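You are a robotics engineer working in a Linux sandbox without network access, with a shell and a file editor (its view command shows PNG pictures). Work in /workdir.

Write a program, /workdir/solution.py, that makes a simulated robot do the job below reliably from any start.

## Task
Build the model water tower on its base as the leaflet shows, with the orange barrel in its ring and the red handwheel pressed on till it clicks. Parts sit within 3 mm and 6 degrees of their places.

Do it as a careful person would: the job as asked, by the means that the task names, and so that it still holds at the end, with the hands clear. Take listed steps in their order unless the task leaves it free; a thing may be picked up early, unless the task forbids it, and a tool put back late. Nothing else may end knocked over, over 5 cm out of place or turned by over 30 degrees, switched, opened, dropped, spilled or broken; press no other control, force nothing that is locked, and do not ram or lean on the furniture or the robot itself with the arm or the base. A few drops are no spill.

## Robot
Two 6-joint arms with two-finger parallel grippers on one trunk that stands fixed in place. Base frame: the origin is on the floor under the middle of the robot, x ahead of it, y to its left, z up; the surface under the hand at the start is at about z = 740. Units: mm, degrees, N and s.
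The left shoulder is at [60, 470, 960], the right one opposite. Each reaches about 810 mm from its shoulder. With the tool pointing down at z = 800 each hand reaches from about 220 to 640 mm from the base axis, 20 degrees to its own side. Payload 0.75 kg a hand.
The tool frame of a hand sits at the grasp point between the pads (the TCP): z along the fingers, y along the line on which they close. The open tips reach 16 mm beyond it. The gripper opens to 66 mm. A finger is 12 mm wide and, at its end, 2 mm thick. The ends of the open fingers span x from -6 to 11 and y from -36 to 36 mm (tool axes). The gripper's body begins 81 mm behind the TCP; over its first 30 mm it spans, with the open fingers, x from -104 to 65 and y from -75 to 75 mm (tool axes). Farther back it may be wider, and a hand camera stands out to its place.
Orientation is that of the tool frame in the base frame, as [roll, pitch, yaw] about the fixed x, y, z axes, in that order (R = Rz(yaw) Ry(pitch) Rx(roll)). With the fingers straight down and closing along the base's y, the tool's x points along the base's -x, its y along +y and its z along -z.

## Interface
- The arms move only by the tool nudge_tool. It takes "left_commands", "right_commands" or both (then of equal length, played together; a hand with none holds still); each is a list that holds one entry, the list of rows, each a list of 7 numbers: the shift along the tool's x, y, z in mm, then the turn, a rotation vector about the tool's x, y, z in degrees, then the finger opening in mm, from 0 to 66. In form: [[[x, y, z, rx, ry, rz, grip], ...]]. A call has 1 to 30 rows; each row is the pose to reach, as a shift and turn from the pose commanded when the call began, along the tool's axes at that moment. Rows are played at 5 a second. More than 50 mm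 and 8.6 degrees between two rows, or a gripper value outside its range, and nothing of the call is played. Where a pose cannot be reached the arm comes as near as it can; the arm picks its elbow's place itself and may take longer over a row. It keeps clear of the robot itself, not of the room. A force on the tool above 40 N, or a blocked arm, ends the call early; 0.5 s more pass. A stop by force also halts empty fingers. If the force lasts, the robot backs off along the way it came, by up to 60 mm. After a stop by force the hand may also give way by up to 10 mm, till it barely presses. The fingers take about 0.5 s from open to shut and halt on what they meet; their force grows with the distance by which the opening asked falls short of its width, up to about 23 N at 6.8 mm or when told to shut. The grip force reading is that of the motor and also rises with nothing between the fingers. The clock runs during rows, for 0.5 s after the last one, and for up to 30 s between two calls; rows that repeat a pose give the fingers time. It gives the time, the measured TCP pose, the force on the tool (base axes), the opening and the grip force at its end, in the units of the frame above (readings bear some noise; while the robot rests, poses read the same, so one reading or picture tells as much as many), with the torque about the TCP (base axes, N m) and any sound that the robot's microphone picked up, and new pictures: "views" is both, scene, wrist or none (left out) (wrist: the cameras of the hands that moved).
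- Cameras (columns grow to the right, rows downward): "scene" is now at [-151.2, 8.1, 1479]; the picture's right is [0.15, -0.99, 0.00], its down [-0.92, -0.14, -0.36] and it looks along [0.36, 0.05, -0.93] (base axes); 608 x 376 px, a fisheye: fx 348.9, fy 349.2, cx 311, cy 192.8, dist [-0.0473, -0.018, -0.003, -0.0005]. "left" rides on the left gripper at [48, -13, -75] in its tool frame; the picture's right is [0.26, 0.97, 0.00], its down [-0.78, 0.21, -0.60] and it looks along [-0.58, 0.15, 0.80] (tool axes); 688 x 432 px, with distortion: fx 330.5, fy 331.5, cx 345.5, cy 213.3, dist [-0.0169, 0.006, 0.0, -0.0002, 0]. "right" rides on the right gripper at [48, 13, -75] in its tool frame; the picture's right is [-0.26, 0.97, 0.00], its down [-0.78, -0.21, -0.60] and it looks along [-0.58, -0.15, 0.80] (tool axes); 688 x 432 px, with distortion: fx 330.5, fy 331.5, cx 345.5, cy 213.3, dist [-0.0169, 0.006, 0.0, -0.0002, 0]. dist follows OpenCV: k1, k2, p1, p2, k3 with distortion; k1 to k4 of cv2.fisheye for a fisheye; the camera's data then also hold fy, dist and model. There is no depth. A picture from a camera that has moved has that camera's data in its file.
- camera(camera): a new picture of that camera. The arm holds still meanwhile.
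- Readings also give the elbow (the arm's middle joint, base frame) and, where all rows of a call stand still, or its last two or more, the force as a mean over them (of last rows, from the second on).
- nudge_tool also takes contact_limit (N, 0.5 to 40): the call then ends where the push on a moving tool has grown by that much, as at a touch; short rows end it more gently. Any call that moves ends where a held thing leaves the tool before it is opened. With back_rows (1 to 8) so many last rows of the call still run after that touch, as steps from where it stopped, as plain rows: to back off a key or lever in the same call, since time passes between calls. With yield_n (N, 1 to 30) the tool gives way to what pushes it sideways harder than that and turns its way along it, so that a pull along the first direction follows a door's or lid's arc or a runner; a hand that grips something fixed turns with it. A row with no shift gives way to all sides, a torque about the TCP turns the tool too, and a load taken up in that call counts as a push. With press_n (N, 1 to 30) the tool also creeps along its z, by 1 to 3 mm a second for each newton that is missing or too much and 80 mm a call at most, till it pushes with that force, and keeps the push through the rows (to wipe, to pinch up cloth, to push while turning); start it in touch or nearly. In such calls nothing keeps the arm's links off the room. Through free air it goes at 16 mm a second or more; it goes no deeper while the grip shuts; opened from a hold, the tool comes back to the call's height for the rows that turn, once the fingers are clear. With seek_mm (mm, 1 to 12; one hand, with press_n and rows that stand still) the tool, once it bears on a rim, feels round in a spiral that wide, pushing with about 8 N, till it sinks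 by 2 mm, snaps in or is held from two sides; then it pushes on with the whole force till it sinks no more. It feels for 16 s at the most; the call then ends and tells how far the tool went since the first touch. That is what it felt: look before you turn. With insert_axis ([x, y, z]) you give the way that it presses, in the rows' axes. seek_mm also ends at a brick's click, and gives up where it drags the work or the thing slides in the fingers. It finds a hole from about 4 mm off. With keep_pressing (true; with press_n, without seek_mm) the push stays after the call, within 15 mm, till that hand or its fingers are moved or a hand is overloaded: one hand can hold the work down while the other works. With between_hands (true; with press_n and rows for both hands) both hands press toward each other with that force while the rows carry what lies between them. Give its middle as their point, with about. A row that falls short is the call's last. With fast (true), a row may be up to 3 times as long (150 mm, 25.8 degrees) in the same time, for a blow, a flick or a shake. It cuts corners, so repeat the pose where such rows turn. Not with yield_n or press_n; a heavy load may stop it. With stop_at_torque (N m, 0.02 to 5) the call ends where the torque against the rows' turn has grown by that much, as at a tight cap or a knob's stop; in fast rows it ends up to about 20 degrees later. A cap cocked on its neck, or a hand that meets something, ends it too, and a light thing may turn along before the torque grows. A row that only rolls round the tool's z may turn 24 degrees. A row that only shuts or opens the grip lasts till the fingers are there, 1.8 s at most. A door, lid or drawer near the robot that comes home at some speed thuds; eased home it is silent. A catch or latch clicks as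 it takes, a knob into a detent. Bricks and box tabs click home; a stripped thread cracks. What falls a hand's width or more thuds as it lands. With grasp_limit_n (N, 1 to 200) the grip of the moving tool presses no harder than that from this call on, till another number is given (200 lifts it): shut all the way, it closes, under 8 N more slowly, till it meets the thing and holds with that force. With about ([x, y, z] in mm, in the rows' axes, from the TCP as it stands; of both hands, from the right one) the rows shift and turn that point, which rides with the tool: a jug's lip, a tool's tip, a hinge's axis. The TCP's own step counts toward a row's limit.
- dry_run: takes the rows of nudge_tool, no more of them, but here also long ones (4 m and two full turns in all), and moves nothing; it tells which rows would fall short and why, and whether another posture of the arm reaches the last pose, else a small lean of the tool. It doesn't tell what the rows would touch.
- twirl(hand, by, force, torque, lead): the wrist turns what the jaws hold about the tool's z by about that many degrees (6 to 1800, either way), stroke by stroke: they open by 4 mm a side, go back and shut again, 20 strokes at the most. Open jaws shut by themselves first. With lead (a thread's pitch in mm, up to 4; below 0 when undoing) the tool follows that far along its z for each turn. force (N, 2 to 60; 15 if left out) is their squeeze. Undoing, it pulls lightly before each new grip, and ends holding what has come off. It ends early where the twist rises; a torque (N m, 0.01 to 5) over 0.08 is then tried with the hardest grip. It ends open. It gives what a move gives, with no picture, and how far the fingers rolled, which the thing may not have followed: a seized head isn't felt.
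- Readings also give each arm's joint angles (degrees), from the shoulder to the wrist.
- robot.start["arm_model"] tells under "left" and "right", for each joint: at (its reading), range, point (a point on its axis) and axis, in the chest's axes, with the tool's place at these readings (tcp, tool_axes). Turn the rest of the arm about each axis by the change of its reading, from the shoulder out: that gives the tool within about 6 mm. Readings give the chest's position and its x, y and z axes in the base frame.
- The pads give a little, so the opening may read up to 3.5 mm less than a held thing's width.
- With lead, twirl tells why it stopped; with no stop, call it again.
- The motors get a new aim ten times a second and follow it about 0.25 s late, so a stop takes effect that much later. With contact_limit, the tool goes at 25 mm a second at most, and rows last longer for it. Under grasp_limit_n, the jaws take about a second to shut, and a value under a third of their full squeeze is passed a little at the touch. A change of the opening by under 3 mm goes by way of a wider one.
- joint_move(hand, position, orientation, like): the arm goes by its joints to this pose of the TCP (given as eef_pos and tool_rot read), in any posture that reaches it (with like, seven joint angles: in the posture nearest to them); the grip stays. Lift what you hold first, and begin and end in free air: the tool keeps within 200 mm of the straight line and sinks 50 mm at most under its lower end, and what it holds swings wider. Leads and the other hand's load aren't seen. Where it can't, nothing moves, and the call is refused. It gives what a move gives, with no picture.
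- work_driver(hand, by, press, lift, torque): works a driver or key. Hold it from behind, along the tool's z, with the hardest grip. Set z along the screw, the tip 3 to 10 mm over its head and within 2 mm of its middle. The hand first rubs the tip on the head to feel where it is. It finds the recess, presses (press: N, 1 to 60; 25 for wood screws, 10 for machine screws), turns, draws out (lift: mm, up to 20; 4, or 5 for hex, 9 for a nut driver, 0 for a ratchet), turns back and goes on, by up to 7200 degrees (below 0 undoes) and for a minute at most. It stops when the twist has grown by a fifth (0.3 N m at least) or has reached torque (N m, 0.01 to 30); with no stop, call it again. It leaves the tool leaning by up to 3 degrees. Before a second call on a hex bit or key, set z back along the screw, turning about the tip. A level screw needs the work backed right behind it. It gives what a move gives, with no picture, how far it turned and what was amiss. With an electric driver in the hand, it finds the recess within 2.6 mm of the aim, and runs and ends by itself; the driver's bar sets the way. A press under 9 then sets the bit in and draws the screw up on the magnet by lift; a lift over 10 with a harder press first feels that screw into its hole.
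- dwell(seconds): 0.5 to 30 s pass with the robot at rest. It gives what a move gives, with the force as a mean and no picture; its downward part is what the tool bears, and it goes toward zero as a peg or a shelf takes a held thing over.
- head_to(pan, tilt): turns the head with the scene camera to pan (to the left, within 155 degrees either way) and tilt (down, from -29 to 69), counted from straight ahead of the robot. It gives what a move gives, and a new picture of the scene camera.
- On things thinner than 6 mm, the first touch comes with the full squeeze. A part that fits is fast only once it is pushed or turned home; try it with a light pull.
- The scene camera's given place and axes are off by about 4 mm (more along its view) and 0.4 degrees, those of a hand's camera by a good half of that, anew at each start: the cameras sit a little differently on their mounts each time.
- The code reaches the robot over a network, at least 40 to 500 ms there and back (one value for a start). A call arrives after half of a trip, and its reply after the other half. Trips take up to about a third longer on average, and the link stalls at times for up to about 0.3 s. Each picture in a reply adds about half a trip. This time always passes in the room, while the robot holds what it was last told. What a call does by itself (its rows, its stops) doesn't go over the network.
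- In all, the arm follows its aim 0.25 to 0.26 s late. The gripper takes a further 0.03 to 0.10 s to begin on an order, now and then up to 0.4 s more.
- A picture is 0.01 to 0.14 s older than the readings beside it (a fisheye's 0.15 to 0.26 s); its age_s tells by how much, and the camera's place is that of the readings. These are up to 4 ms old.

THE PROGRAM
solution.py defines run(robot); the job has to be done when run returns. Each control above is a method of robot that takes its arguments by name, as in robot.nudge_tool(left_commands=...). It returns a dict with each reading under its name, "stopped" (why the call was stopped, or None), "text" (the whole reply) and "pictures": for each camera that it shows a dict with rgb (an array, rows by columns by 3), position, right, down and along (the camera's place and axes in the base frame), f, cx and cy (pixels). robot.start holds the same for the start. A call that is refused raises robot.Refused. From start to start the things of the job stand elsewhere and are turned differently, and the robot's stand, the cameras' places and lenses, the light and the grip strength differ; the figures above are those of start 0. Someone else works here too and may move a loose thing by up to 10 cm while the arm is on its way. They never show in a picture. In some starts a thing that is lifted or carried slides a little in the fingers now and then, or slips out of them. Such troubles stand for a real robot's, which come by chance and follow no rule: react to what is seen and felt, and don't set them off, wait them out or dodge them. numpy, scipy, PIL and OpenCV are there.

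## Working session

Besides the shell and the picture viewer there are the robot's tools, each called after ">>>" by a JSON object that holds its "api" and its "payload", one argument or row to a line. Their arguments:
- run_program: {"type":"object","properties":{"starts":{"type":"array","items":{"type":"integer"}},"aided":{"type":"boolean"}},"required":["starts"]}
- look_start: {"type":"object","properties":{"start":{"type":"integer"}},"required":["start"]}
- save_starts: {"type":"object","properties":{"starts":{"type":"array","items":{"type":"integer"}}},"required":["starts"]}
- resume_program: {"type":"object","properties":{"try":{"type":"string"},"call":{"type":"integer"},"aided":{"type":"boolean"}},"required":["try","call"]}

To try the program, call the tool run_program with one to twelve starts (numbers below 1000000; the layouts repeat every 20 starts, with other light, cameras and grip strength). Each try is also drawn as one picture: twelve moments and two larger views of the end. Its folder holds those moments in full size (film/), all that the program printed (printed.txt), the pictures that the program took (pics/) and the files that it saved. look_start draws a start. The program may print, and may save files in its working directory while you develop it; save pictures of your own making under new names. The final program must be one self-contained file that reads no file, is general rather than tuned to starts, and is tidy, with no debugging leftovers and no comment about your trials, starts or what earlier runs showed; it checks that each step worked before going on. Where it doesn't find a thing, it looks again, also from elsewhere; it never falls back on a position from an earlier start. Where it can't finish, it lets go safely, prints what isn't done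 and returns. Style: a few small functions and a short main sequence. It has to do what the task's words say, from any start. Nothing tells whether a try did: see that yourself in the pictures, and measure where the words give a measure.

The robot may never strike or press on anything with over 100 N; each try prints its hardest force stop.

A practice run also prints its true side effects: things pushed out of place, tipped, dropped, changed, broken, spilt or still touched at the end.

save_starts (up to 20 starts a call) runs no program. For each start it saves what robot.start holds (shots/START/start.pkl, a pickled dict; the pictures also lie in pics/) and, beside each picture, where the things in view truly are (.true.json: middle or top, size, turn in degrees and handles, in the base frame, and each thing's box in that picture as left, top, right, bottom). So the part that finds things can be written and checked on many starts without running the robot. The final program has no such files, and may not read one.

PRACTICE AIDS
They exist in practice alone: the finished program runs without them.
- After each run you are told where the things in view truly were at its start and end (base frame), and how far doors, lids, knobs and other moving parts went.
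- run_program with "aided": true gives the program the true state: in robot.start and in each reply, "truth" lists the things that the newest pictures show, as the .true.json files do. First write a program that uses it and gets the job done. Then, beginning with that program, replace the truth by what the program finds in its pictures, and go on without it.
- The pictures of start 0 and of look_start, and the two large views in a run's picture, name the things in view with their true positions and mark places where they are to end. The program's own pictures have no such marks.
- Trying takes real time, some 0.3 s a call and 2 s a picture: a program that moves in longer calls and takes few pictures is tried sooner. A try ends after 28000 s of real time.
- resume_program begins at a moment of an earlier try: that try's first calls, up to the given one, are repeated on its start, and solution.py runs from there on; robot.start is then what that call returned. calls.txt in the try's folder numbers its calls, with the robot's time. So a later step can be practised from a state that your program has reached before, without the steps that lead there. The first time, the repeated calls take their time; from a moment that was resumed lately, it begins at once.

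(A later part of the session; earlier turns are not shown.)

```bash
cd /workdir/runs; awk '/install wheel/{p=1} p' 023_start44/log.txt | grep -v "travel\|grip \|relax" | cut -c1-165 | awk '/insert/{q=1} q' | sed -n 1,75p
```

```text
1626.1 #794    insert right wheel
1626.1 #794     carry right wheel
1630.8 #795     watch right wheel 8.8
1635.9 #796     pass_gate right wheel [8.8 base] 5
1635.9 #798      see 797_left base True m0.52 n207 d[ 2.8  0.   0.6 -0.1 -0.3  0.4] sd[1.1 1.1 0.6 0.2 0.2 0.5] 
1635.9 #798      see 798_right base True m0.54 n313 d[-3.3 -0.1  1.2  0.1  0.2  0.1] sd[0.7 0.7 0.6 0.2 0.2 0.2] 
1635.9 #798      see 797_left wheel True m0.57 n214 d[-0.  -0.4  0.  -0.2 -0.  -0. ] sd[0.4 0.9 0.8 1.7 1.  1.4] 
1635.9 #798      see 798_right wheel True m0.54 n231 d[-0.   0.1 -0.1 -0.3 -0.1  0. ] sd[0.3 0.6 0.6 0.7 0.7 1.4] 
1638.9 #799      slide right by [ -1.1   1.1 -16.2] miss [ 0.5 -0.1  0.9] [-0.1 -0.1 -0.4] F[-7.4 -3.   1.7] w26.2
1638.9 #801      see 800_left base True m0.57 n164 d[ 0.5 -0.2 -0.  -0.  -0.1  0. ] sd[0.3 0.3 0.3 0.1 0.1 0.1] 
1638.9 #801      see 801_right base True m0.49 n342 d[-0.8 -0.1  0.4 -0.   0.1 -0.1] sd[0.3 0.3 0.3 0.1 0.1 0.1] 
1638.9 #801      see 800_left wheel True m0.61 n197 d[-0.   0.1 -0.2  0.2  0.1 -0. ] sd[0.4 0.8 0.8 1.7 1.  1.5] 
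1638.9 #801      see 801_right wheel True m0.57 n231 d[ 0.1  0.2  0.1 -0.2 -0.  -0.1] sd[0.3 0.5 0.6 0.7 0.8 1.5] 
1641.4 #802      slide right by [-1.1 -0.2 -3.1] miss [-0.4  0.4  2.2] [ 0.2 -0.   0.2] F[-5.3 -3.1  1.6] w26.2
1642.5 #803      slide right by [ 0.4 -0.4 -2.2] miss [0.8 0.1 1.1] [ 0.2 -0.1  0. ] F[-1.4 -0.5  2. ] w26.2
1643.7 #804      slide right by [-0.8 -0.1 -1.1] miss [-0.8 -0.9 -2. ] [-0.   0.   0.2] F[0.9 0.6 1.1] w26.2
1644.8 #805      slide right by [0.8 0.9 2. ] miss [-0.5 -1.  -2.3] [-0.1  0.1 -0.2] F[ 2.1  0.7 -4.3] w26.2
1644.8 #805      sink right wheel 5
1646.2 #806       slide right by [ 0.5  1.  -7. ] miss [0.6 2.7 6.1] [ 0.4 -0.2 -0.1] F[-6.5 -5.8  4.3] w26.2
1648.3 #807       slide right by [-0.6 -2.7 -9.1] miss [3.  3.9 9.1] [ 1.4 -0.2 -0.7] F[-1.9 -1.1  8.4] w26.2
1650.4 #808       slide right by [ -3.   -3.9 -12.1] miss [ 3.2  4.  12.3] [ 1.3 -0.5 -0.4] F[-6.3 -3.6  5.9] w26.2
1652.5 #809       slide right by [ -3.2  -4.  -15.3] miss [3.3 4.4 9.4] [ 1.  -0.6 -0.3] F[-5.7 -1.5  3.8] w26.2
1652.5 #809      sink right wheel 5
1653.8 #810     slide right by [-3.3 -4.4 -6.4] miss [2.5 3.5 6.7] [ 0.6 -0.6 -0. ] F[ 9.2  5.8 -2. ] w26.2
1653.8 #810     let_go right
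1658.9 #813      slide right by [  6.1 -38.6  31.2] miss [-1.1  1.1 -0.6] [ 0.1  0.1 -0.2] F[ 7.5  4.1 -3.6] w36.0
1658.9 #814     see 814_left base True m0.59 n133 d[-0.4 -2.1 -0.  -0.1 -0.1 -1.4] sd[1.5 1.5 0.4 0.2 0.2 1. ] 
1658.9 #814   !! Trouble the wheel could not be fitted
```

```bash
cd /workdir/runs; awk '/install wheel/{p=1} p' 023_start44/log.txt | grep -v "travel\|relax\|confirm\|sight\|-> True" | cut -c1-165 | sed -n 1,80p
```

```text
1139.1 #566  install wheel
1139.1 #566   transfer wheel 0.0
1139.1 #566    plan wheel left lean 40 w28 from [399.2 135.1 744.8] -123 tilt 39 to STOP [ 339.8 -135.8  740. ] 0 2.4s
1139.1 #566    pick left wheel [ 28 0] 30
1150.0 #569     see 569_left wheel True m0.69 n258 d[-0.7 -1.4  0.4  0.6 -0.5 -0. ] sd[1.7 1.7 1.9 2.  2.  0.2] 
1152.5 #570     grip left 44 -> 43.9
1154.0 #571     slide left by [ -3.2  -1.1 -18.5] miss [ 1.7 -1.6  2.5] [-0.3  0.   0.2] F[ 1.5 -1.1  2.2] w43.9
1154.0 #572     see 572_left wheel True m0.69 n255 d[ 0.1  0.   0.2 -0.5 -0.3 -0. ] sd[0.3 0.4 0.5 0.8 0.9 0.2] 
1156.1 #573     slide left by [ -4.2   2.  -19.2] miss [ 1.  -0.4 -0. ] [ 0.1 -0.2  0.1] F[ 1.8 -1.5  1.6] w43.9
1156.1 #574     see 574_left wheel True m0.72 n255 d[ 0.1  0.2 -0.1 -0.4  0.  -0. ] sd[0.3 0.3 0.3 0.6 0.7 0.2] 
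1158.0 #575     slide left by [ -3.    0.7 -14.8] miss [-0.4 -0.2  1.7] [ 0.1 -0.2  0.1] F[ 1.2 -2.5  2.2] w43.9
1159.6 #576     grip left 0 -> 26.2
1159.6 #576     lift left wheel 30
1161.7 #577      slide left by [ 0.  0. 30.] miss [-0.5 -0.2 -2.3] [0.2 0.3 0.2] F[-1.5  1.5 -3.1] w26.2
1161.7 #578      see 578_left wheel True m0.61 n213 d[-0.  -0.   0.9 -3.2  0.  -0.1] sd[0.7 1.  1.  2.2 1.6 1.2] 
1161.7 #578    put_down left wheel
1161.7 #578     carry left wheel
1176.1 #581     see 581_left wheel True m0.65 n217 d[ 0.4 -0.9 -0.3 -0.   0.6  0.2] sd[0.5 0.7 0.7 1.7 1.5 1.3] 
1178.0 #582     slide left by [-2.2 -0.9 -6.1] miss [ 0.7 -0.8  1.1] [-0.   0.1  0. ] F[-0.1  1.   2.3] w26.2
1179.1 #583     slide left by [-0.7  0.8 -1.1] miss [ 0.3  0.2 -1.2] [-0.1 -0.2  0.1] F[ 3.9 -7.4 -2.8] w26.2
1179.1 #583     sink left wheel 3
1181.2 #584      slide left by [ -0.3  -0.2 -16. ] miss [-1.8 -0.  -0.1] [-0.   0.1 -0.2] F[-2.9  6.   1.3] w26.2
1182.5 #585      slide left by [ 1.8  0.  -5.7] miss [-2.1 -0.1  0.6] [ 0.1  0.2 -0.2] F[-2.5  7.2  2.4] w26.2
1183.8 #586     slide left by [ 2.1  0.1 -3.6] miss [-1.9 -1.3  2.3] [-0.1  0.2 -0.2] F[-3.8  6.5  3.2] w26.2
1183.8 #586     let_go left
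1186.6 #588      grip left 36 -> 36.0
1188.9 #589      slide left by [-16.3  25.8  39.6] miss [ 0.5 -1.4 -0. ] [0.1 0.1 0.1] F[ 3.1 -7.3 -2.6] w36.0
1188.9 #589   transfer wheel 0.0
1188.9 #589    plan wheel right lean 50 w28 from [ 337.9 -137.1  740.3] -0 tilt 0 to seat [519.8 -39.8 767.9] -6 0.2s
1188.9 #589    pick right wheel [ 28 0] 30
1202.7 #593     see 593_right wheel True m0.81 n261 d[ 1.6 -3.3 -1.7  0.4  0.1 -0. ] sd[3.5 3.5 8.3 7.2 7.2 0.2] 
1205.1 #594     grip right 44 -> 43.9
1206.6 #595     slide right by [ -5.9   6.8 -17.8] miss [ 0.4 -1.2  0.6] [-0.3 -0.2  0. ] F[-3.7 -1.9  3.2] w43.9
1206.6 #596     see 596_right wheel True m0.80 n258 d[-0.2  0.   0.2 -0.1  0.1  0. ] sd[0.3 0.4 0.5 0.7 0.7 0.2] 
1208.7 #597     slide right by [ -9.9  10.5 -11.1] miss [ 5.1 -1.4  3.3] [ 0.1 -0.3 -0.4] F[ 1.6 -3.4 11. ] w43.9
1208.7 #598     see 598_right wheel True m0.80 n258 d[ 0.4  0.3 -0.1  0.1  0.   0. ] sd[0.2 0.3 0.3 0.4 0.5 0.2] 
1210.8 #599     slide right by [-13.1   9.9 -12.9] miss [12.4 -2.  11.6] [ 0.2 -1.4 -1.5] F[ 6.8 -4.6 22.6] w43.9
1212.3 #600     restart right
1213.4 #601     slide right by [-12.4   2.  -11.6] miss [11.5 -2.5 12.1] [ 0.3 -1.5 -1.2] F[-0.4  0.5  2. ] w43.9
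1214.9 #602     slide right by [-11.5   2.5 -12.1] miss [10.8 -2.2 11.7] [ 0.3 -1.4 -1. ] F[ 2.5 -5.2 16.8] w43.9
1216.3 #603     restart right
1217.5 #604     slide right by [-10.8   2.2 -11.7] miss [10.7 -2.2 12. ] [ 0.4 -1.4 -1. ] F[0.7 1.  2.9] w43.9
1219.2 #605     grip right 0 -> 0.0
1219.2 #605     !! Lost the wheel is not where it should be
1219.2 #605    let_go right
1222.0 #607     grip right 10 -> 9.9
1224.3 #608     slide right by [ 26.2 -27.9  32.2] miss [-2.5  0.1 -1.3] [-0.1  0.3 -0.1] F[-0.2  0.9 -2.2] w9.9
1224.3 #608   find wheel
1229.5 #610     grip right 66 -> 66.0
1243.5 #614     grip left 66 -> 66.0
1243.5 #615     see 615_left wheel True m0.83 n261 d[ 3.  -1.3 -0.2  0.9 -0.7 -0.1] sd[0.8 0.7 0.8 0.9 0.8 0.2] 
1243.5 #615   position_base
1243.5 #615   transfer wheel 0.5
1243.5 #615    plan wheel right lean 50 w28 from [ 340.6 -138.3  739.2] -165 tilt 1 to seat [520.  -39.4 767.8] -6 0.2s
1243.5 #615    pick right wheel [ 28 0] 30
1255.9 #618     see 618_right wheel True m0.81 n261 d[-0.3 -0.3 -0.3  1.2  0.5  0. ] sd[1.6 1.6 2.1 1.8 1.8 0.2] 
1258.3 #619     grip right 44 -> 43.9
1259.8 #620     slide right by [-10.   8. -14.] miss [ 0.6 -0.6  1.1] [-0.3 -0.1 -0.1] F[0.4 0.1 1.3] w43.9
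1259.8 #621     see 621_right wheel True m0.80 n258 d[ 0.2  0.   0.1 -0.1  0.   0. ] sd[0.3 0.4 0.4 0.6 0.6 0.2] 
1261.9 #622     slide right by [ -9.8  10.  -11.8] miss [ 1.6 -0.2  3.1] [-0.1 -0.1 -0.3] F[ 0.7 -2.   8.2] w43.9
1261.9 #623     see 623_right wheel True m0.80 n258 d[-0.2 -0.1 -0.2  0.   0.1 -0. ] sd[0.3 0.3 0.3 0.4 0.5 0.2] 
1264.0 #624     slide right by [ -9.9   8.2 -12.7] miss [14.1 -4.4 10.6] [-0.7 -0.6 -2.2] F[ 2.9 -8.5 24.8] w43.9
1265.7 #625     restart right
1266.8 #626     slide right by [-14.1   4.4 -10.6] miss [13.3 -4.5 11.3] [-0.3 -0.8 -2.2] F[ 0.6 -0.5  2.8] w43.9
1268.5 #627     slide right by [-13.3   4.5 -11.3] miss [12.4 -4.  11.2] [-0.2 -1.  -1.9] F[ 1.4 -6.7 15.7] w43.9
1270.0 #628     restart right
1271.1 #629     slide right by [-12.4   4.  -11.2] miss [12.1 -3.9 11.8] [-0.1 -0.9 -1.7] F[0.9 0.5 2. ] w43.9
1273.3 #630     grip right 0 -> 0.0
1273.3 #630     !! Lost the wheel is not where it should be
1273.3 #630    let_go right
1276.0 #632     grip right 10 -> 9.9
1278.3 #633     slide right by [ 26.1 -27.8  32.3] miss [-1.4  0.3 -2.4] [-0.1  0.4 -0. ] F[-0.1  0.  -1.7] w9.9
1278.3 #633   find wheel
1283.5 #635     grip right 66 -> 66.0
1295.5 #639     see 639_left wheel True m0.81 n261 d[-1.2  0.5  0.5 -1.   0.1 -0. ] sd[0.7 0.6 0.8 0.9 0.8 0.2] 
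1295.5 #639   position_base
1295.5 #639   transfer wheel 1.0
1295.5 #639    plan wheel right lean 50 w28 from [ 340.9 -138.4  739.2] 0 tilt 1 to seat [520.1 -39.4 767.8] -6 0.2s
1295.5 #639    pick right wheel [ 28 0] 30
1308.8 #642     see 642_right wheel True m0.82 n261 d[ 0.1  0.1  0.2  1.   0.7 -0. ] sd[1.6 1.6 2.1 1.8 1.8 0.2] 
```

```bash
cd /workdir/runs; for s in 45 47 48 49 50 53; do echo == $s; awk '/pass_gate .* wheel/{p=1} /CHECKPOINT wheel/{p=0} p' 023_start$s/log.txt | grep -v "travel\|relax\|confirm\|sight\|-> True\|see " | awk '/sink/{q=1} q' | cut -c1-150 | head -14; grep "plan wheel" 023_start$s/log.txt | tail -1 | cut -c1-120; done; cat ../dev/st.py
```

```text
== 45
1263.8 #644      sink left wheel 5
1265.4 #645       slide left by [ 0.6  0.3 -9. ] miss [-0.1  0.1  1.6] [0.  0.1 0.1] F[-0.6 -0.1  1.1] w26.2
1265.4 #645      sink left wheel 5
1267.0 #646     SOUND None ['heard: snap']
1267.0 #646     slide left by [ 0.1 -0.1 -7.6] miss [-0.1 -0.2  4.3] [ 0.  -0.   0.1] F[-3.7  2.8  4.9] w26.2
1267.0 #646     let_go left
1270.1 #648      grip left 36 -> 36.3
1272.3 #649      slide left by [-25.2  -1.1  43.2] miss [ 1.  -0.7 -0.5] [ 0.4 -0.2 -0.1] F[ 3.6 -6.6 -2.1] w36.3
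1276.8 #652   grip left 66 -> 65.9
1289.1 #656   seated wheel True [ 0.1  0.1  1.  -0.2  0.3  0. ]
1289.1 #656  press_wheel
1221.8 #621    plan wheel left lean 30 w28 from [509.2 389.5 741.7] 165 tilt 0 to seat [425.7  -7.2 769.9] -162 0.2s
== 47
1117.1 #683      sink right wheel 5
1119.0 #684       slide right by [  0.1  -0.2 -11.2] miss [-0.4 -0.4  1. ] [0.1 0.1 0. ] F[-3.8 -2.5  1.7] w26.5
1119.0 #684      sink right wheel 5
1120.2 #685     SOUND None ['heard: snap']
1120.2 #685     slide right by [ 0.4  0.4 -7. ] miss [0.4 0.  4.3] [ 0.3 -0.  -0.1] F[-5.7 -7.   6.2] w26.5
1120.2 #685     let_go right
1122.3 #687      grip right 36 -> 35.5
1124.3 #688      slide right by [ -5.5 -24.8  43.1] miss [0.7 1.  0.8] [-0.1 -0.1  0. ] F[ 5.   4.6 -1.8] w35.5
1127.3 #691   grip right 66 -> 65.5
1135.8 #695   seated wheel True [ 0.3 -0.1  1.3  0.3  0.5 -0. ]
1135.8 #695  press_wheel
1086.5 #662    plan wheel right lean 30 w28 from [341.6  33.  741.4] 1 tilt 0 to seat [477.8 -53.2 770.6] -102 0.3s
== 48
1092.8 #661      sink left wheel 5
1094.0 #662       slide left by [ 0.3 -0.4 -8.1] miss [-0.3  0.2  2.9] [-0.1  0.1 -0. ] F[-6.2  2.9  1.3] w26.6
1094.8 #663       slide left by [ 0.3 -0.2 -2.9] miss [-0.1  0.5  2.1] [-0.   0.1 -0.1] F[-8.3  5.3  1.9] w26.6
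1096.5 #664       slide left by [ 0.1 -0.5 -5.1] miss [ 1.7 -1.3  2. ] [-0.2  0.  -0.2] F[ 0.9 -0.2  2. ] w26.6
1096.5 #664      sink left wheel 5
1097.5 #665     slide left by [-1.7  1.3 -5. ] miss [ 1.6 -1.3  4.8] [-0.2  0.  -0.2] F[-2.4  2.3  3. ] w26.6
1097.5 #665     let_go left
1098.5 #666       SOUND None ['heard: snap']
1099.9 #667      grip left 37 -> 36.7
1101.9 #668      slide left by [ 6.4 32.4 37.6] miss [-0.3 -0.8  1.2] [-0.2 -0.1 -0.1] F[ 8.4 -4.4 -1.9] w36.7
1108.9 #673   grip left 66 -> 65.5
1108.9 #674   seated wheel True [ 0.1 -0.1  0.7  0.2  0.3  0. ]
1108.9 #674  press_wheel
1058.3 #639    plan wheel left lean 40 w28 from [459.4 421.3 740.2] -90 tilt 0 to seat [518.   26.1 769.6] 34 0.2s
== 49
1422.2 #827      sink right wheel 5
1424.3 #828       slide right by [ -0.1   0.1 -10.9] miss [-0.3  0.3 -0.2] [-0.1 -0.   0. ] F[-3.5 -4.5  2.3] w26.2
1424.3 #828      sink right wheel 5
1425.8 #829     SOUND None ['heard: snap']
1425.8 #829     slide right by [ 0.3 -0.3 -5.8] miss [0.5 0.3 4.4] [ 0.2 -0.  -0. ] F[-6.8 -9.   8.5] w26.2
1425.8 #829     let_go right
1428.8 #831      grip right 36 -> 36.0
1430.9 #832      slide right by [ -0.2 -24.7  43.5] miss [ 0.6  0.9 -1.4] [ 0.1  0.1 -0.1] F[ 5.6  4.8 -2.2] w36.0
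1435.3 #835   grip right 66 -> 66.1
1444.2 #839   seated wheel True [ 0.4 -0.1  1.3  0.   0.3 -0. ]
1444.2 #839  press_wheel
1391.9 #806    plan wheel right lean 30 w28 from [313.5   7.2 741.5] 165 tilt 1 to seat [451.8 -63.5 771.9] -90 0.3s
== 50
1205.1 #632      sink right wheel 5
1206.6 #633       slide right by [ 0.3 -0.  -9.2] miss [1.1 0.6 5.9] [ 0.3 -0.1 -0.1] F[-6.7 -7.  10.3] w26.7
1208.5 #634       SOUND None ['heard: snap']
1208.5 #634       slide right by [-1.1 -0.6 -8.9] miss [0.7 0.6 1. ] [ 0.1 -0.  -0.1] F[-4.7 -3.4  5.1] w26.7
1208.5 #634      sink right wheel 5
1209.6 #635     slide right by [-0.7 -0.6 -4. ] miss [0.8 0.7 4. ] [ 0.2 -0.  -0. ] F[-5.2 -6.4  8.2] w26.7
1209.6 #635     let_go right
1212.0 #637      grip right 37 -> 36.6
1214.2 #638      slide right by [  1.5 -25.2  43.1] miss [ 1.4  0.5 -1.1] [-0.1 -0.1  0. ] F[ 3.6  3.  -3.5] w36.6
1217.8 #641   grip right 66 -> 65.7
1220.1 #644   seated wheel True [ 0.3  0.   1.2  0.2  0.1 -0. ]
1220.1 #644  press_wheel
1162.1 #609    plan wheel right lean 30 w28 from [341.3  32.6 740.7] 0 tilt 0 to seat [ 374.9 -111.1  768.7] -117 0.5s
== 53
1348.0 #841      sink left wheel 5
1349.4 #842       slide left by [ 0.  -0.4 -9.2] miss [ 1.5 -2.3  6.4] [-0.5 -0.3  0.1] F[-0.7  3.6  6.6] w26.8
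1351.2 #843       slide left by [-1.5  2.3 -9.4] miss [ 1.5 -3.4  9.5] [-0.8 -0.7 -0.3] F[-0.9  2.1  9.7] w26.8
1353.0 #844       slide left by [ -1.5   3.4 -12.5] miss [ 2.1 -5.3 12.2] [-1.  -0.9 -0.3] F[-1.   1.6 11.4] w26.8
1354.7 #845       slide left by [ -2.1   5.3 -15.2] miss [ 3.  -6.8 14.8] [-1.3 -1.  -0.4] F[ 0.9  0.1 13.2] w26.8
1356.7 #847      slide left by [-2.7  7.1  8. ] miss [ 0.5 -1.2 -0.4] [-0.4 -0.2  0.2] F[ 2.1 -5.4 -2. ] w26.8
1358.4 #850      slide left by [-1.2  1.2 -2.4] miss [ 0.9 -1.2  0.4] [-0.2  0.2  0.2] F[ 2.5 -4.7 -2.6] w26.8
1359.2 #851      slide left by [-0.9  1.2 -0.4] miss [ 0.  -0.3  0.3] [-0.1  0.   0. ] F[ 1.6 -3.4 -2.8] w26.8
1360.5 #854      slide left by [ 0.1  0.5 -3.1] miss [-0.1 -0.6  2.1] [-0.1 -0.2 -0.1] F[-1.  -0.4  0.7] w26.8
1361.3 #855      slide left by [ 0.1  0.6 -2.1] miss [-0.1 -0.1  0.8] [-0.2 -0.1 -0.1] F[ 0.3 -1.1  2.3] w26.8
1361.3 #855      sink left wheel 5
1362.7 #856       slide left by [  0.1   0.1 -10.1] miss [-0.1 -0.   1.1] [0.1 0.1 0.1] F[-1.4  2.8  1.5] w26.8
1362.7 #856      sink left wheel 5
1363.9 #857     SOUND None ['heard: snap']
1316.0 #818    plan wheel left lean 30 w28 from [331.5  87.3 739. ] -135 tilt 1 to seat [312.8   1.6 768.2] -179 0.5s
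# per part: sim seconds, transfers, gate tries (relax count), pushes that stuck, top vertical force, troubles, final error
import sys,re,glob
import numpy as np
rows={}
for run in sys.argv[1:]:
  for d in sorted(glob.glob(f'/workdir/runs/{run}*')):
    L=open(d+'/log.txt').read().splitlines();out=[];cur=None
    for l in L:
        w=l.split();t=float(w[0])
        if w[2]=='install': cur=dict(n=''.join(w[3:])[:4],t=t,mv=0,st=0,F=0,tr=0,back=0,sink=0)
        if cur is None: continue
        depth=len(l.split('#')[1])-len(l.split('#')[1].lstrip('0123456789 '))-len(w[1])
        if w[2]=='plan': cur['mv']+=1
        if w[2]=='sink': cur['sink']=depth
        elif depth<=cur['sink']: cur['sink']=0
        if w[2]=='slide':
            m=re.search(r'miss \[(.*?)\].*F\[(.*?)\]',l);miss,F=(np.array(x.split(),float) for x in m.groups())
            cur['F']=max(cur['F'],F[2]);cur['st']+=cur['sink']>0 and miss[2]>4
        if w[2]=='!!': cur['tr']+=1
        if w[2]=='->' and w[3]=='False' and cur['sink']: cur['back']+=1
        if w[2]=='CHECKPOINT' or l is L[-1]:
            out.append(f"{cur['n']}:{t-cur['t']:.0f}s"+(f" mv{cur['mv']}" if cur['mv']!=1 else '')+(f" st{cur['st']}" if cur['st'] else '')+(f" back{cur['back']}" if cur['back'] else '')+(f" !{cur['tr']}" if cur['tr'] else '')+(f" F{cur['F']:.0f}" if cur['F']>12 else ''));cur=None
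    print(d.split('/')[-1],' | '.join(out))
```

```bash
cd /workdir/dev; ls; wc -l geom.py arm.py belief.py kit.py vis.py cell.py find.py plan.py act.py head.txt
```

```text
__pycache__
act.py
an1.py
arm.py
ba.pkl
ba.py
ba0.pkl
ba0.py
ba1.py
ba2.pkl
ba2.py
ba3.pkl
ba3.py
ba4.pkl
ba4.py
ba5.pkl
ba5.py
ba6.pkl
ba6.py
ba7.pkl
ba7.py
belief.py
build.py
cal3.py
cal4.py
calib.py
calib2.py
cell.py
collect1.py
crop.py
d1.py
d2.py
d3.py
data10.py
dbg.py
e1.py
e2.py
e3.py
e4.py
e5.py
e6.py
e7.py
e8.py
env.sh
exp1.py
find.py
fric.py
geom.py
geom_old.py
handov.py
head.txt
ja.py
ja2.py
ja3.py
ja4.py
kin.py
kin0.py
kit.py
m_base.py
m_base2.py
m_base3.py
main1.py
meta7.pkl
meta7s.pkl
mk.py
mock0.py
models.py
mont.py
mounts7.pkl
obs5.pkl
old
old2
old3
old4
ov.py
p_base.pkl
paints.pkl
paints2.pkl
pc1.py
pl1.py
pl2.py
plan.py
plot.py
ps1.py
ps2.py
ps3.py
refit.py
rp.py
solution_v1.py
st.py
sub.py
t1.py
t2.py
t3.py
tb.py
tf1.py
tf2.py
tf3.py
tools.py
v
vis.py
w1.py
w10.py
w2.py
w3.py
w4.py
w5.py
w6.py
w7.py
w8.py
w9.py
  203 geom.py
  124 arm.py
  102 belief.py
  156 kit.py
  269 vis.py
  339 cell.py
  212 find.py
  144 plan.py
  325 act.py
    5 head.txt
 1879 total
```

```bash
cd /workdir/dev; cat plan.py
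```

```text
from find import *


# ---------------------------------------------------------------- where things go, and by which grip

class Seat:
    """A part's place in the frame of the tower's base, or in the room if nothing holds it.

    On the way down the part passes gates: (height above the place, what holds the gate, more things to go by).
    A catch may hold it up so far above its place. Where nothing leads it in, it enters tipped."""

    def __init__(self, holder, place, *gates, rise=30, catch=0, tipped=False):
        self.holder, self.place, self.gates = holder, pose(place) if np.ndim(place) == 1 else place, gates
        self.rise, self.catch, self.tipped = max([rise] + [gate[0] + 20 for gate in gates]), catch, tipped

    def on(self, holder):
        return inv(SEATS[holder].place) @ self.place if holder in SEATS else self.place

    def where(self, cell, holder=None):
        return cell.where(holder or self.holder) @ self.on(holder or self.holder)


SEATS = {**{leg: Seat('base', np.add(corner, (0, 0, 15.2)), (16.1, 'base')) for leg, corner in zip(LEGS, CORNERS)},
         'frame': Seat('base', (0, 0, 68.2), (61.5, 'base', *LEGS)),
         'platform': Seat('frame', (0, 0, 119.1), (10.6, 'frame', *LEGS)),
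         'ladder': Seat('base', np.add(SLOT, (0, 0, 15.2)), (108.9, 'platform'), (10, 'base')),
         'pipe': Seat('base', (0, 0, 15.2), (118.9, 'platform'), (14.1, 'base')),
         'green': Seat('platform', (0, 0, 124.1), (10, 'platform'), rise=48),
         'cream': Seat('green', (0, 0, 160.1), (7, 'green', 'platform')),
         'roof': Seat('cream', (0, 0, 196.1), (7, 'cream', 'green')),
         'wheel': Seat('base', np.add(VALVE, (0, 0, 30.5)), (8.8, 'base'), catch=3),
         'barrel': Seat('base', np.add(RING, (0, 0, 15.2)), (5.5, 'base'), tipped=True)}
BACK = 50
TAKING, LEAVING = 16, 8
RELAY = 3
Move = namedtuple('Move', 'hand grip seat rise symmetry')


def opening_for(width, slack):
    return min(OPEN, round(width + slack))


def grip_costs(cell, name, T, rise, scene, slack):
    """How awkward it is to grip a thing at T and to lift it, by hand, symmetry and grip."""
    thing = THINGS[name]
    tools = every(T, thing.symmetries, [grip.tool for grip in thing.grips])
    openings, extra = np.tile([(opening_for(grip.width, slack), grip.cost / 2) for grip in thing.grips],
                              (len(thing.symmetries), 1)).T
    costs, down = np.full((2, len(tools)), np.inf), np.flatnonzero(tools[:, 2, 2] < 0.05)
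    tools, openings, extra = tools[down], openings[down], extra[down]
    stations = np.array([tools, tools @ pose((0, 0, -BACK / 2)), tools @ pose((0, 0, -BACK)), raised(tools, rise)])
    for side, hand in enumerate(HANDS):
        q = inverse(hand, stations)
        cost, gap = strain(q).max(0) + 2 * (1 + tools[:, 2, 2]) + extra, np.zeros(len(tools))
        for opening in set(openings[np.isfinite(cost)]):
            usable = np.isfinite(cost) & (openings == opening)
            gap[usable] = cell.room_for(hand, q[:, usable], scene, opening, False).min(0)
        costs[side, down] = np.where(gap > 0, cost + 2 / (1 + abs(gap) / 2), np.inf)
    return costs.reshape(2, len(thing.symmetries), -1)


def map_bare_table(cell, view):
    """Notes how far each place on the table is from anything but the table and the tower's base."""
    points = apply(inv(cell.where(view.eye)), BENCH)
    x, y = np.clip(view.project(points), 0, view.size - 1).astype(int).T
    hue, brightness = (view.colours[y, x] - view.white)[:, :2], (view.colours[y, x] - view.white)[:, 2]
    under = ~unscreened(points, [(THINGS['base'].hulls, cell.belief.between(view.eye, 'base'), 9)])
    bare = (norm(hue - (0.01, -0.03), axis=1) < 0.12) & (-0.8 < brightness) & (brightness < 0.3) | under
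    grid = cv2.medianBlur(bare.reshape(len(BENCH_X), -1).astype(np.uint8), 5)
    cell.bare = GRID * cv2.distanceTransform(np.pad(grid, 1), cv2.DIST_L2, 3)[1:-1, 1:-1]


def fits_on_table(cell, name, T, scene, margin):
    points = apply(T, np.vstack([THINGS[name].shape.patches[::3], THINGS[name].shape.corners[::3]]))
    x, y = np.clip(((points - BENCH[0])[:, :2] / GRID).round(), 0, np.subtract(cell.bare.shape, 1)).astype(int).T
    return cell.bare[x, y].min() > margin and clearance(scene, points, 0, floor=0) > margin


def stops_for(cell, name, scene):
    """Free places, the nearest to both arms, at which a thing can be put down and gripped anew."""
    thing, stops = THINGS[name], []
    poses = resting_poses(thing, [thing.rests[-1 if thing.shape.corners[:, 2].max() > 100 else 0]])[::2]
    spots = BENCH[((BENCH - BENCH[0]) % (7 * GRID) == 0).all(1)]
    for spot in sorted(spots, key=lambda spot: max(norm(spot - shoulder) for shoulder in SHOULDER.values())):
        if len(stops) < 12 * len(poses) + 20:
            stops += [Seat(None, T) for T in shifted(poses, spot) if fits_on_table(cell, name, T, scene, 14)]
    return stops


def plan_move(cell, name, seat, daring):
    """The next move of a thing toward its seat: straight there, or to a stop on the table. Daring varies the choice."""
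    thing, scene = THINGS[name], cell.scene([name, *HANDS])
    rise = seat.rise if norm((cell.where(name) - seat.where(cell))[:2, 3]) < 10 else thing.lift
    here = grip_costs(cell, name, cell.where(name), rise, scene, TAKING)
    seats, costs = [seat], [grip_costs(cell, name, seat.where(cell), seat.rise, scene, LEAVING)]
    here, costs[0] = (cost + daring * cell.dice.random(cost.shape) for cost in (here, costs[0]))
    if (here.min(1) + costs[0].min(1)).min() > RELAY + 3 + 2 * daring and name != 'base':
        seats += stops_for(cell, name, scene)
        costs += [grip_costs(cell, name, stop.place, stop.rise, scene, TAKING) for stop in seats[1:]]
    table = np.min(costs, 2)
    onward = np.r_[0, np.full(len(seats) - 1, np.inf)][:, None, None]
    for _ in range(3):
        onward[1:, 0, 0] = (table[1:] + (table + onward).min(0)).min((1, 2)) + RELAY + 4 * (name in RACK_PLACES)
    total = here.min(1) + table + onward
    if not np.isfinite(total.min()):
        raise Trouble(f'there is no way to grip the {name}')
    stop, side, index = np.unravel_index(total.argmin(), total.shape)
    first, second = (thing.symmetries[cost[side, :, index].argmin()] for cost in (here, costs[stop]))
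    grip = thing.grips[index]
    return Move(HANDS[side], grip._replace(tool=second @ grip.tool), seats[stop], rise, first @ inv(second))


def building_cost(cell, base, taking, limit):
    """How awkward it would be to build on a base at that pose; the count ends at the limit."""
    tower = [(THINGS['base'].hulls, base)] + [(THINGS[name].hulls, base @ seat.place) for name, seat in SEATS.items()]
    around, total = [(THINGS[name].hulls, cell.where(name)) for name in ('rack', 'leaflet')], 0
    for name in ('wheel', 'ladder', 'barrel', *LEGS, 'pipe', 'platform', 'frame'):
        scene = around + tower[:list(SEATS).index(name) + 1]
        there = grip_costs(cell, name, base @ SEATS[name].place, SEATS[name].rise, scene, LEAVING).min(1)
        relayed = np.inf if name in RACK_PLACES else taking[name].min() + there.min() + RELAY
        total += max(0, min((taking[name] + there).min(), relayed) - 1)
        if total >= limit:
            break
    return total


def best_base_pose(cell):
    """Where the base should stand for the arms to reach every seat; as near as may be to where it is."""
    start, scene = cell.where('base'), cell.scene(['base', *HANDS])
    taking = {name: grip_costs(cell, name, cell.where(name), THINGS[name].lift,
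                               cell.scene(['base', *HANDS, *list(SEATS)[:i + 1]]), TAKING).min(1)
              for i, name in enumerate(SEATS)}
    holding = grip_costs(cell, 'base', start, THINGS['base'].lift, scene, TAKING).min(1)
    best = building_cost(cell, start, taking, np.inf), None
    shifts = [(0, 0), (-42, 0), (42, 0), *product([-22, -85, -125, -160], (0, 18, 36, -18, -36))]
    moves = [(3 + norm(shift) / 50 + abs(angle) / 40 + 5 * (norm(shift) > 45 or abs(angle) > 27), shift, angle)
             for shift, angle in product(shifts, (0, 13, -13, 26, -26, 55, -55, 85, -85))]
    for cost, shift, angle in sorted(moves):
        *way, T = (shifted(start @ turn(2, share * angle), share * np.r_[shift, 0]) for share in (0.25, 0.5, 0.75, 1))
        if cost < best[0] and fits_on_table(cell, 'base', T, scene, 5) \
                and all(fits_on_table(cell, 'base', on_way, scene, 0) for on_way in way) \
                and np.isfinite((holding + grip_costs(cell, 'base', T, THINGS['base'].lift, scene, LEAVING).min(1)).min()):
            best = min(best, (cost + building_cost(cell, T, taking, best[0] - cost), T), key=lambda b: b[0])
    return best[1]
```

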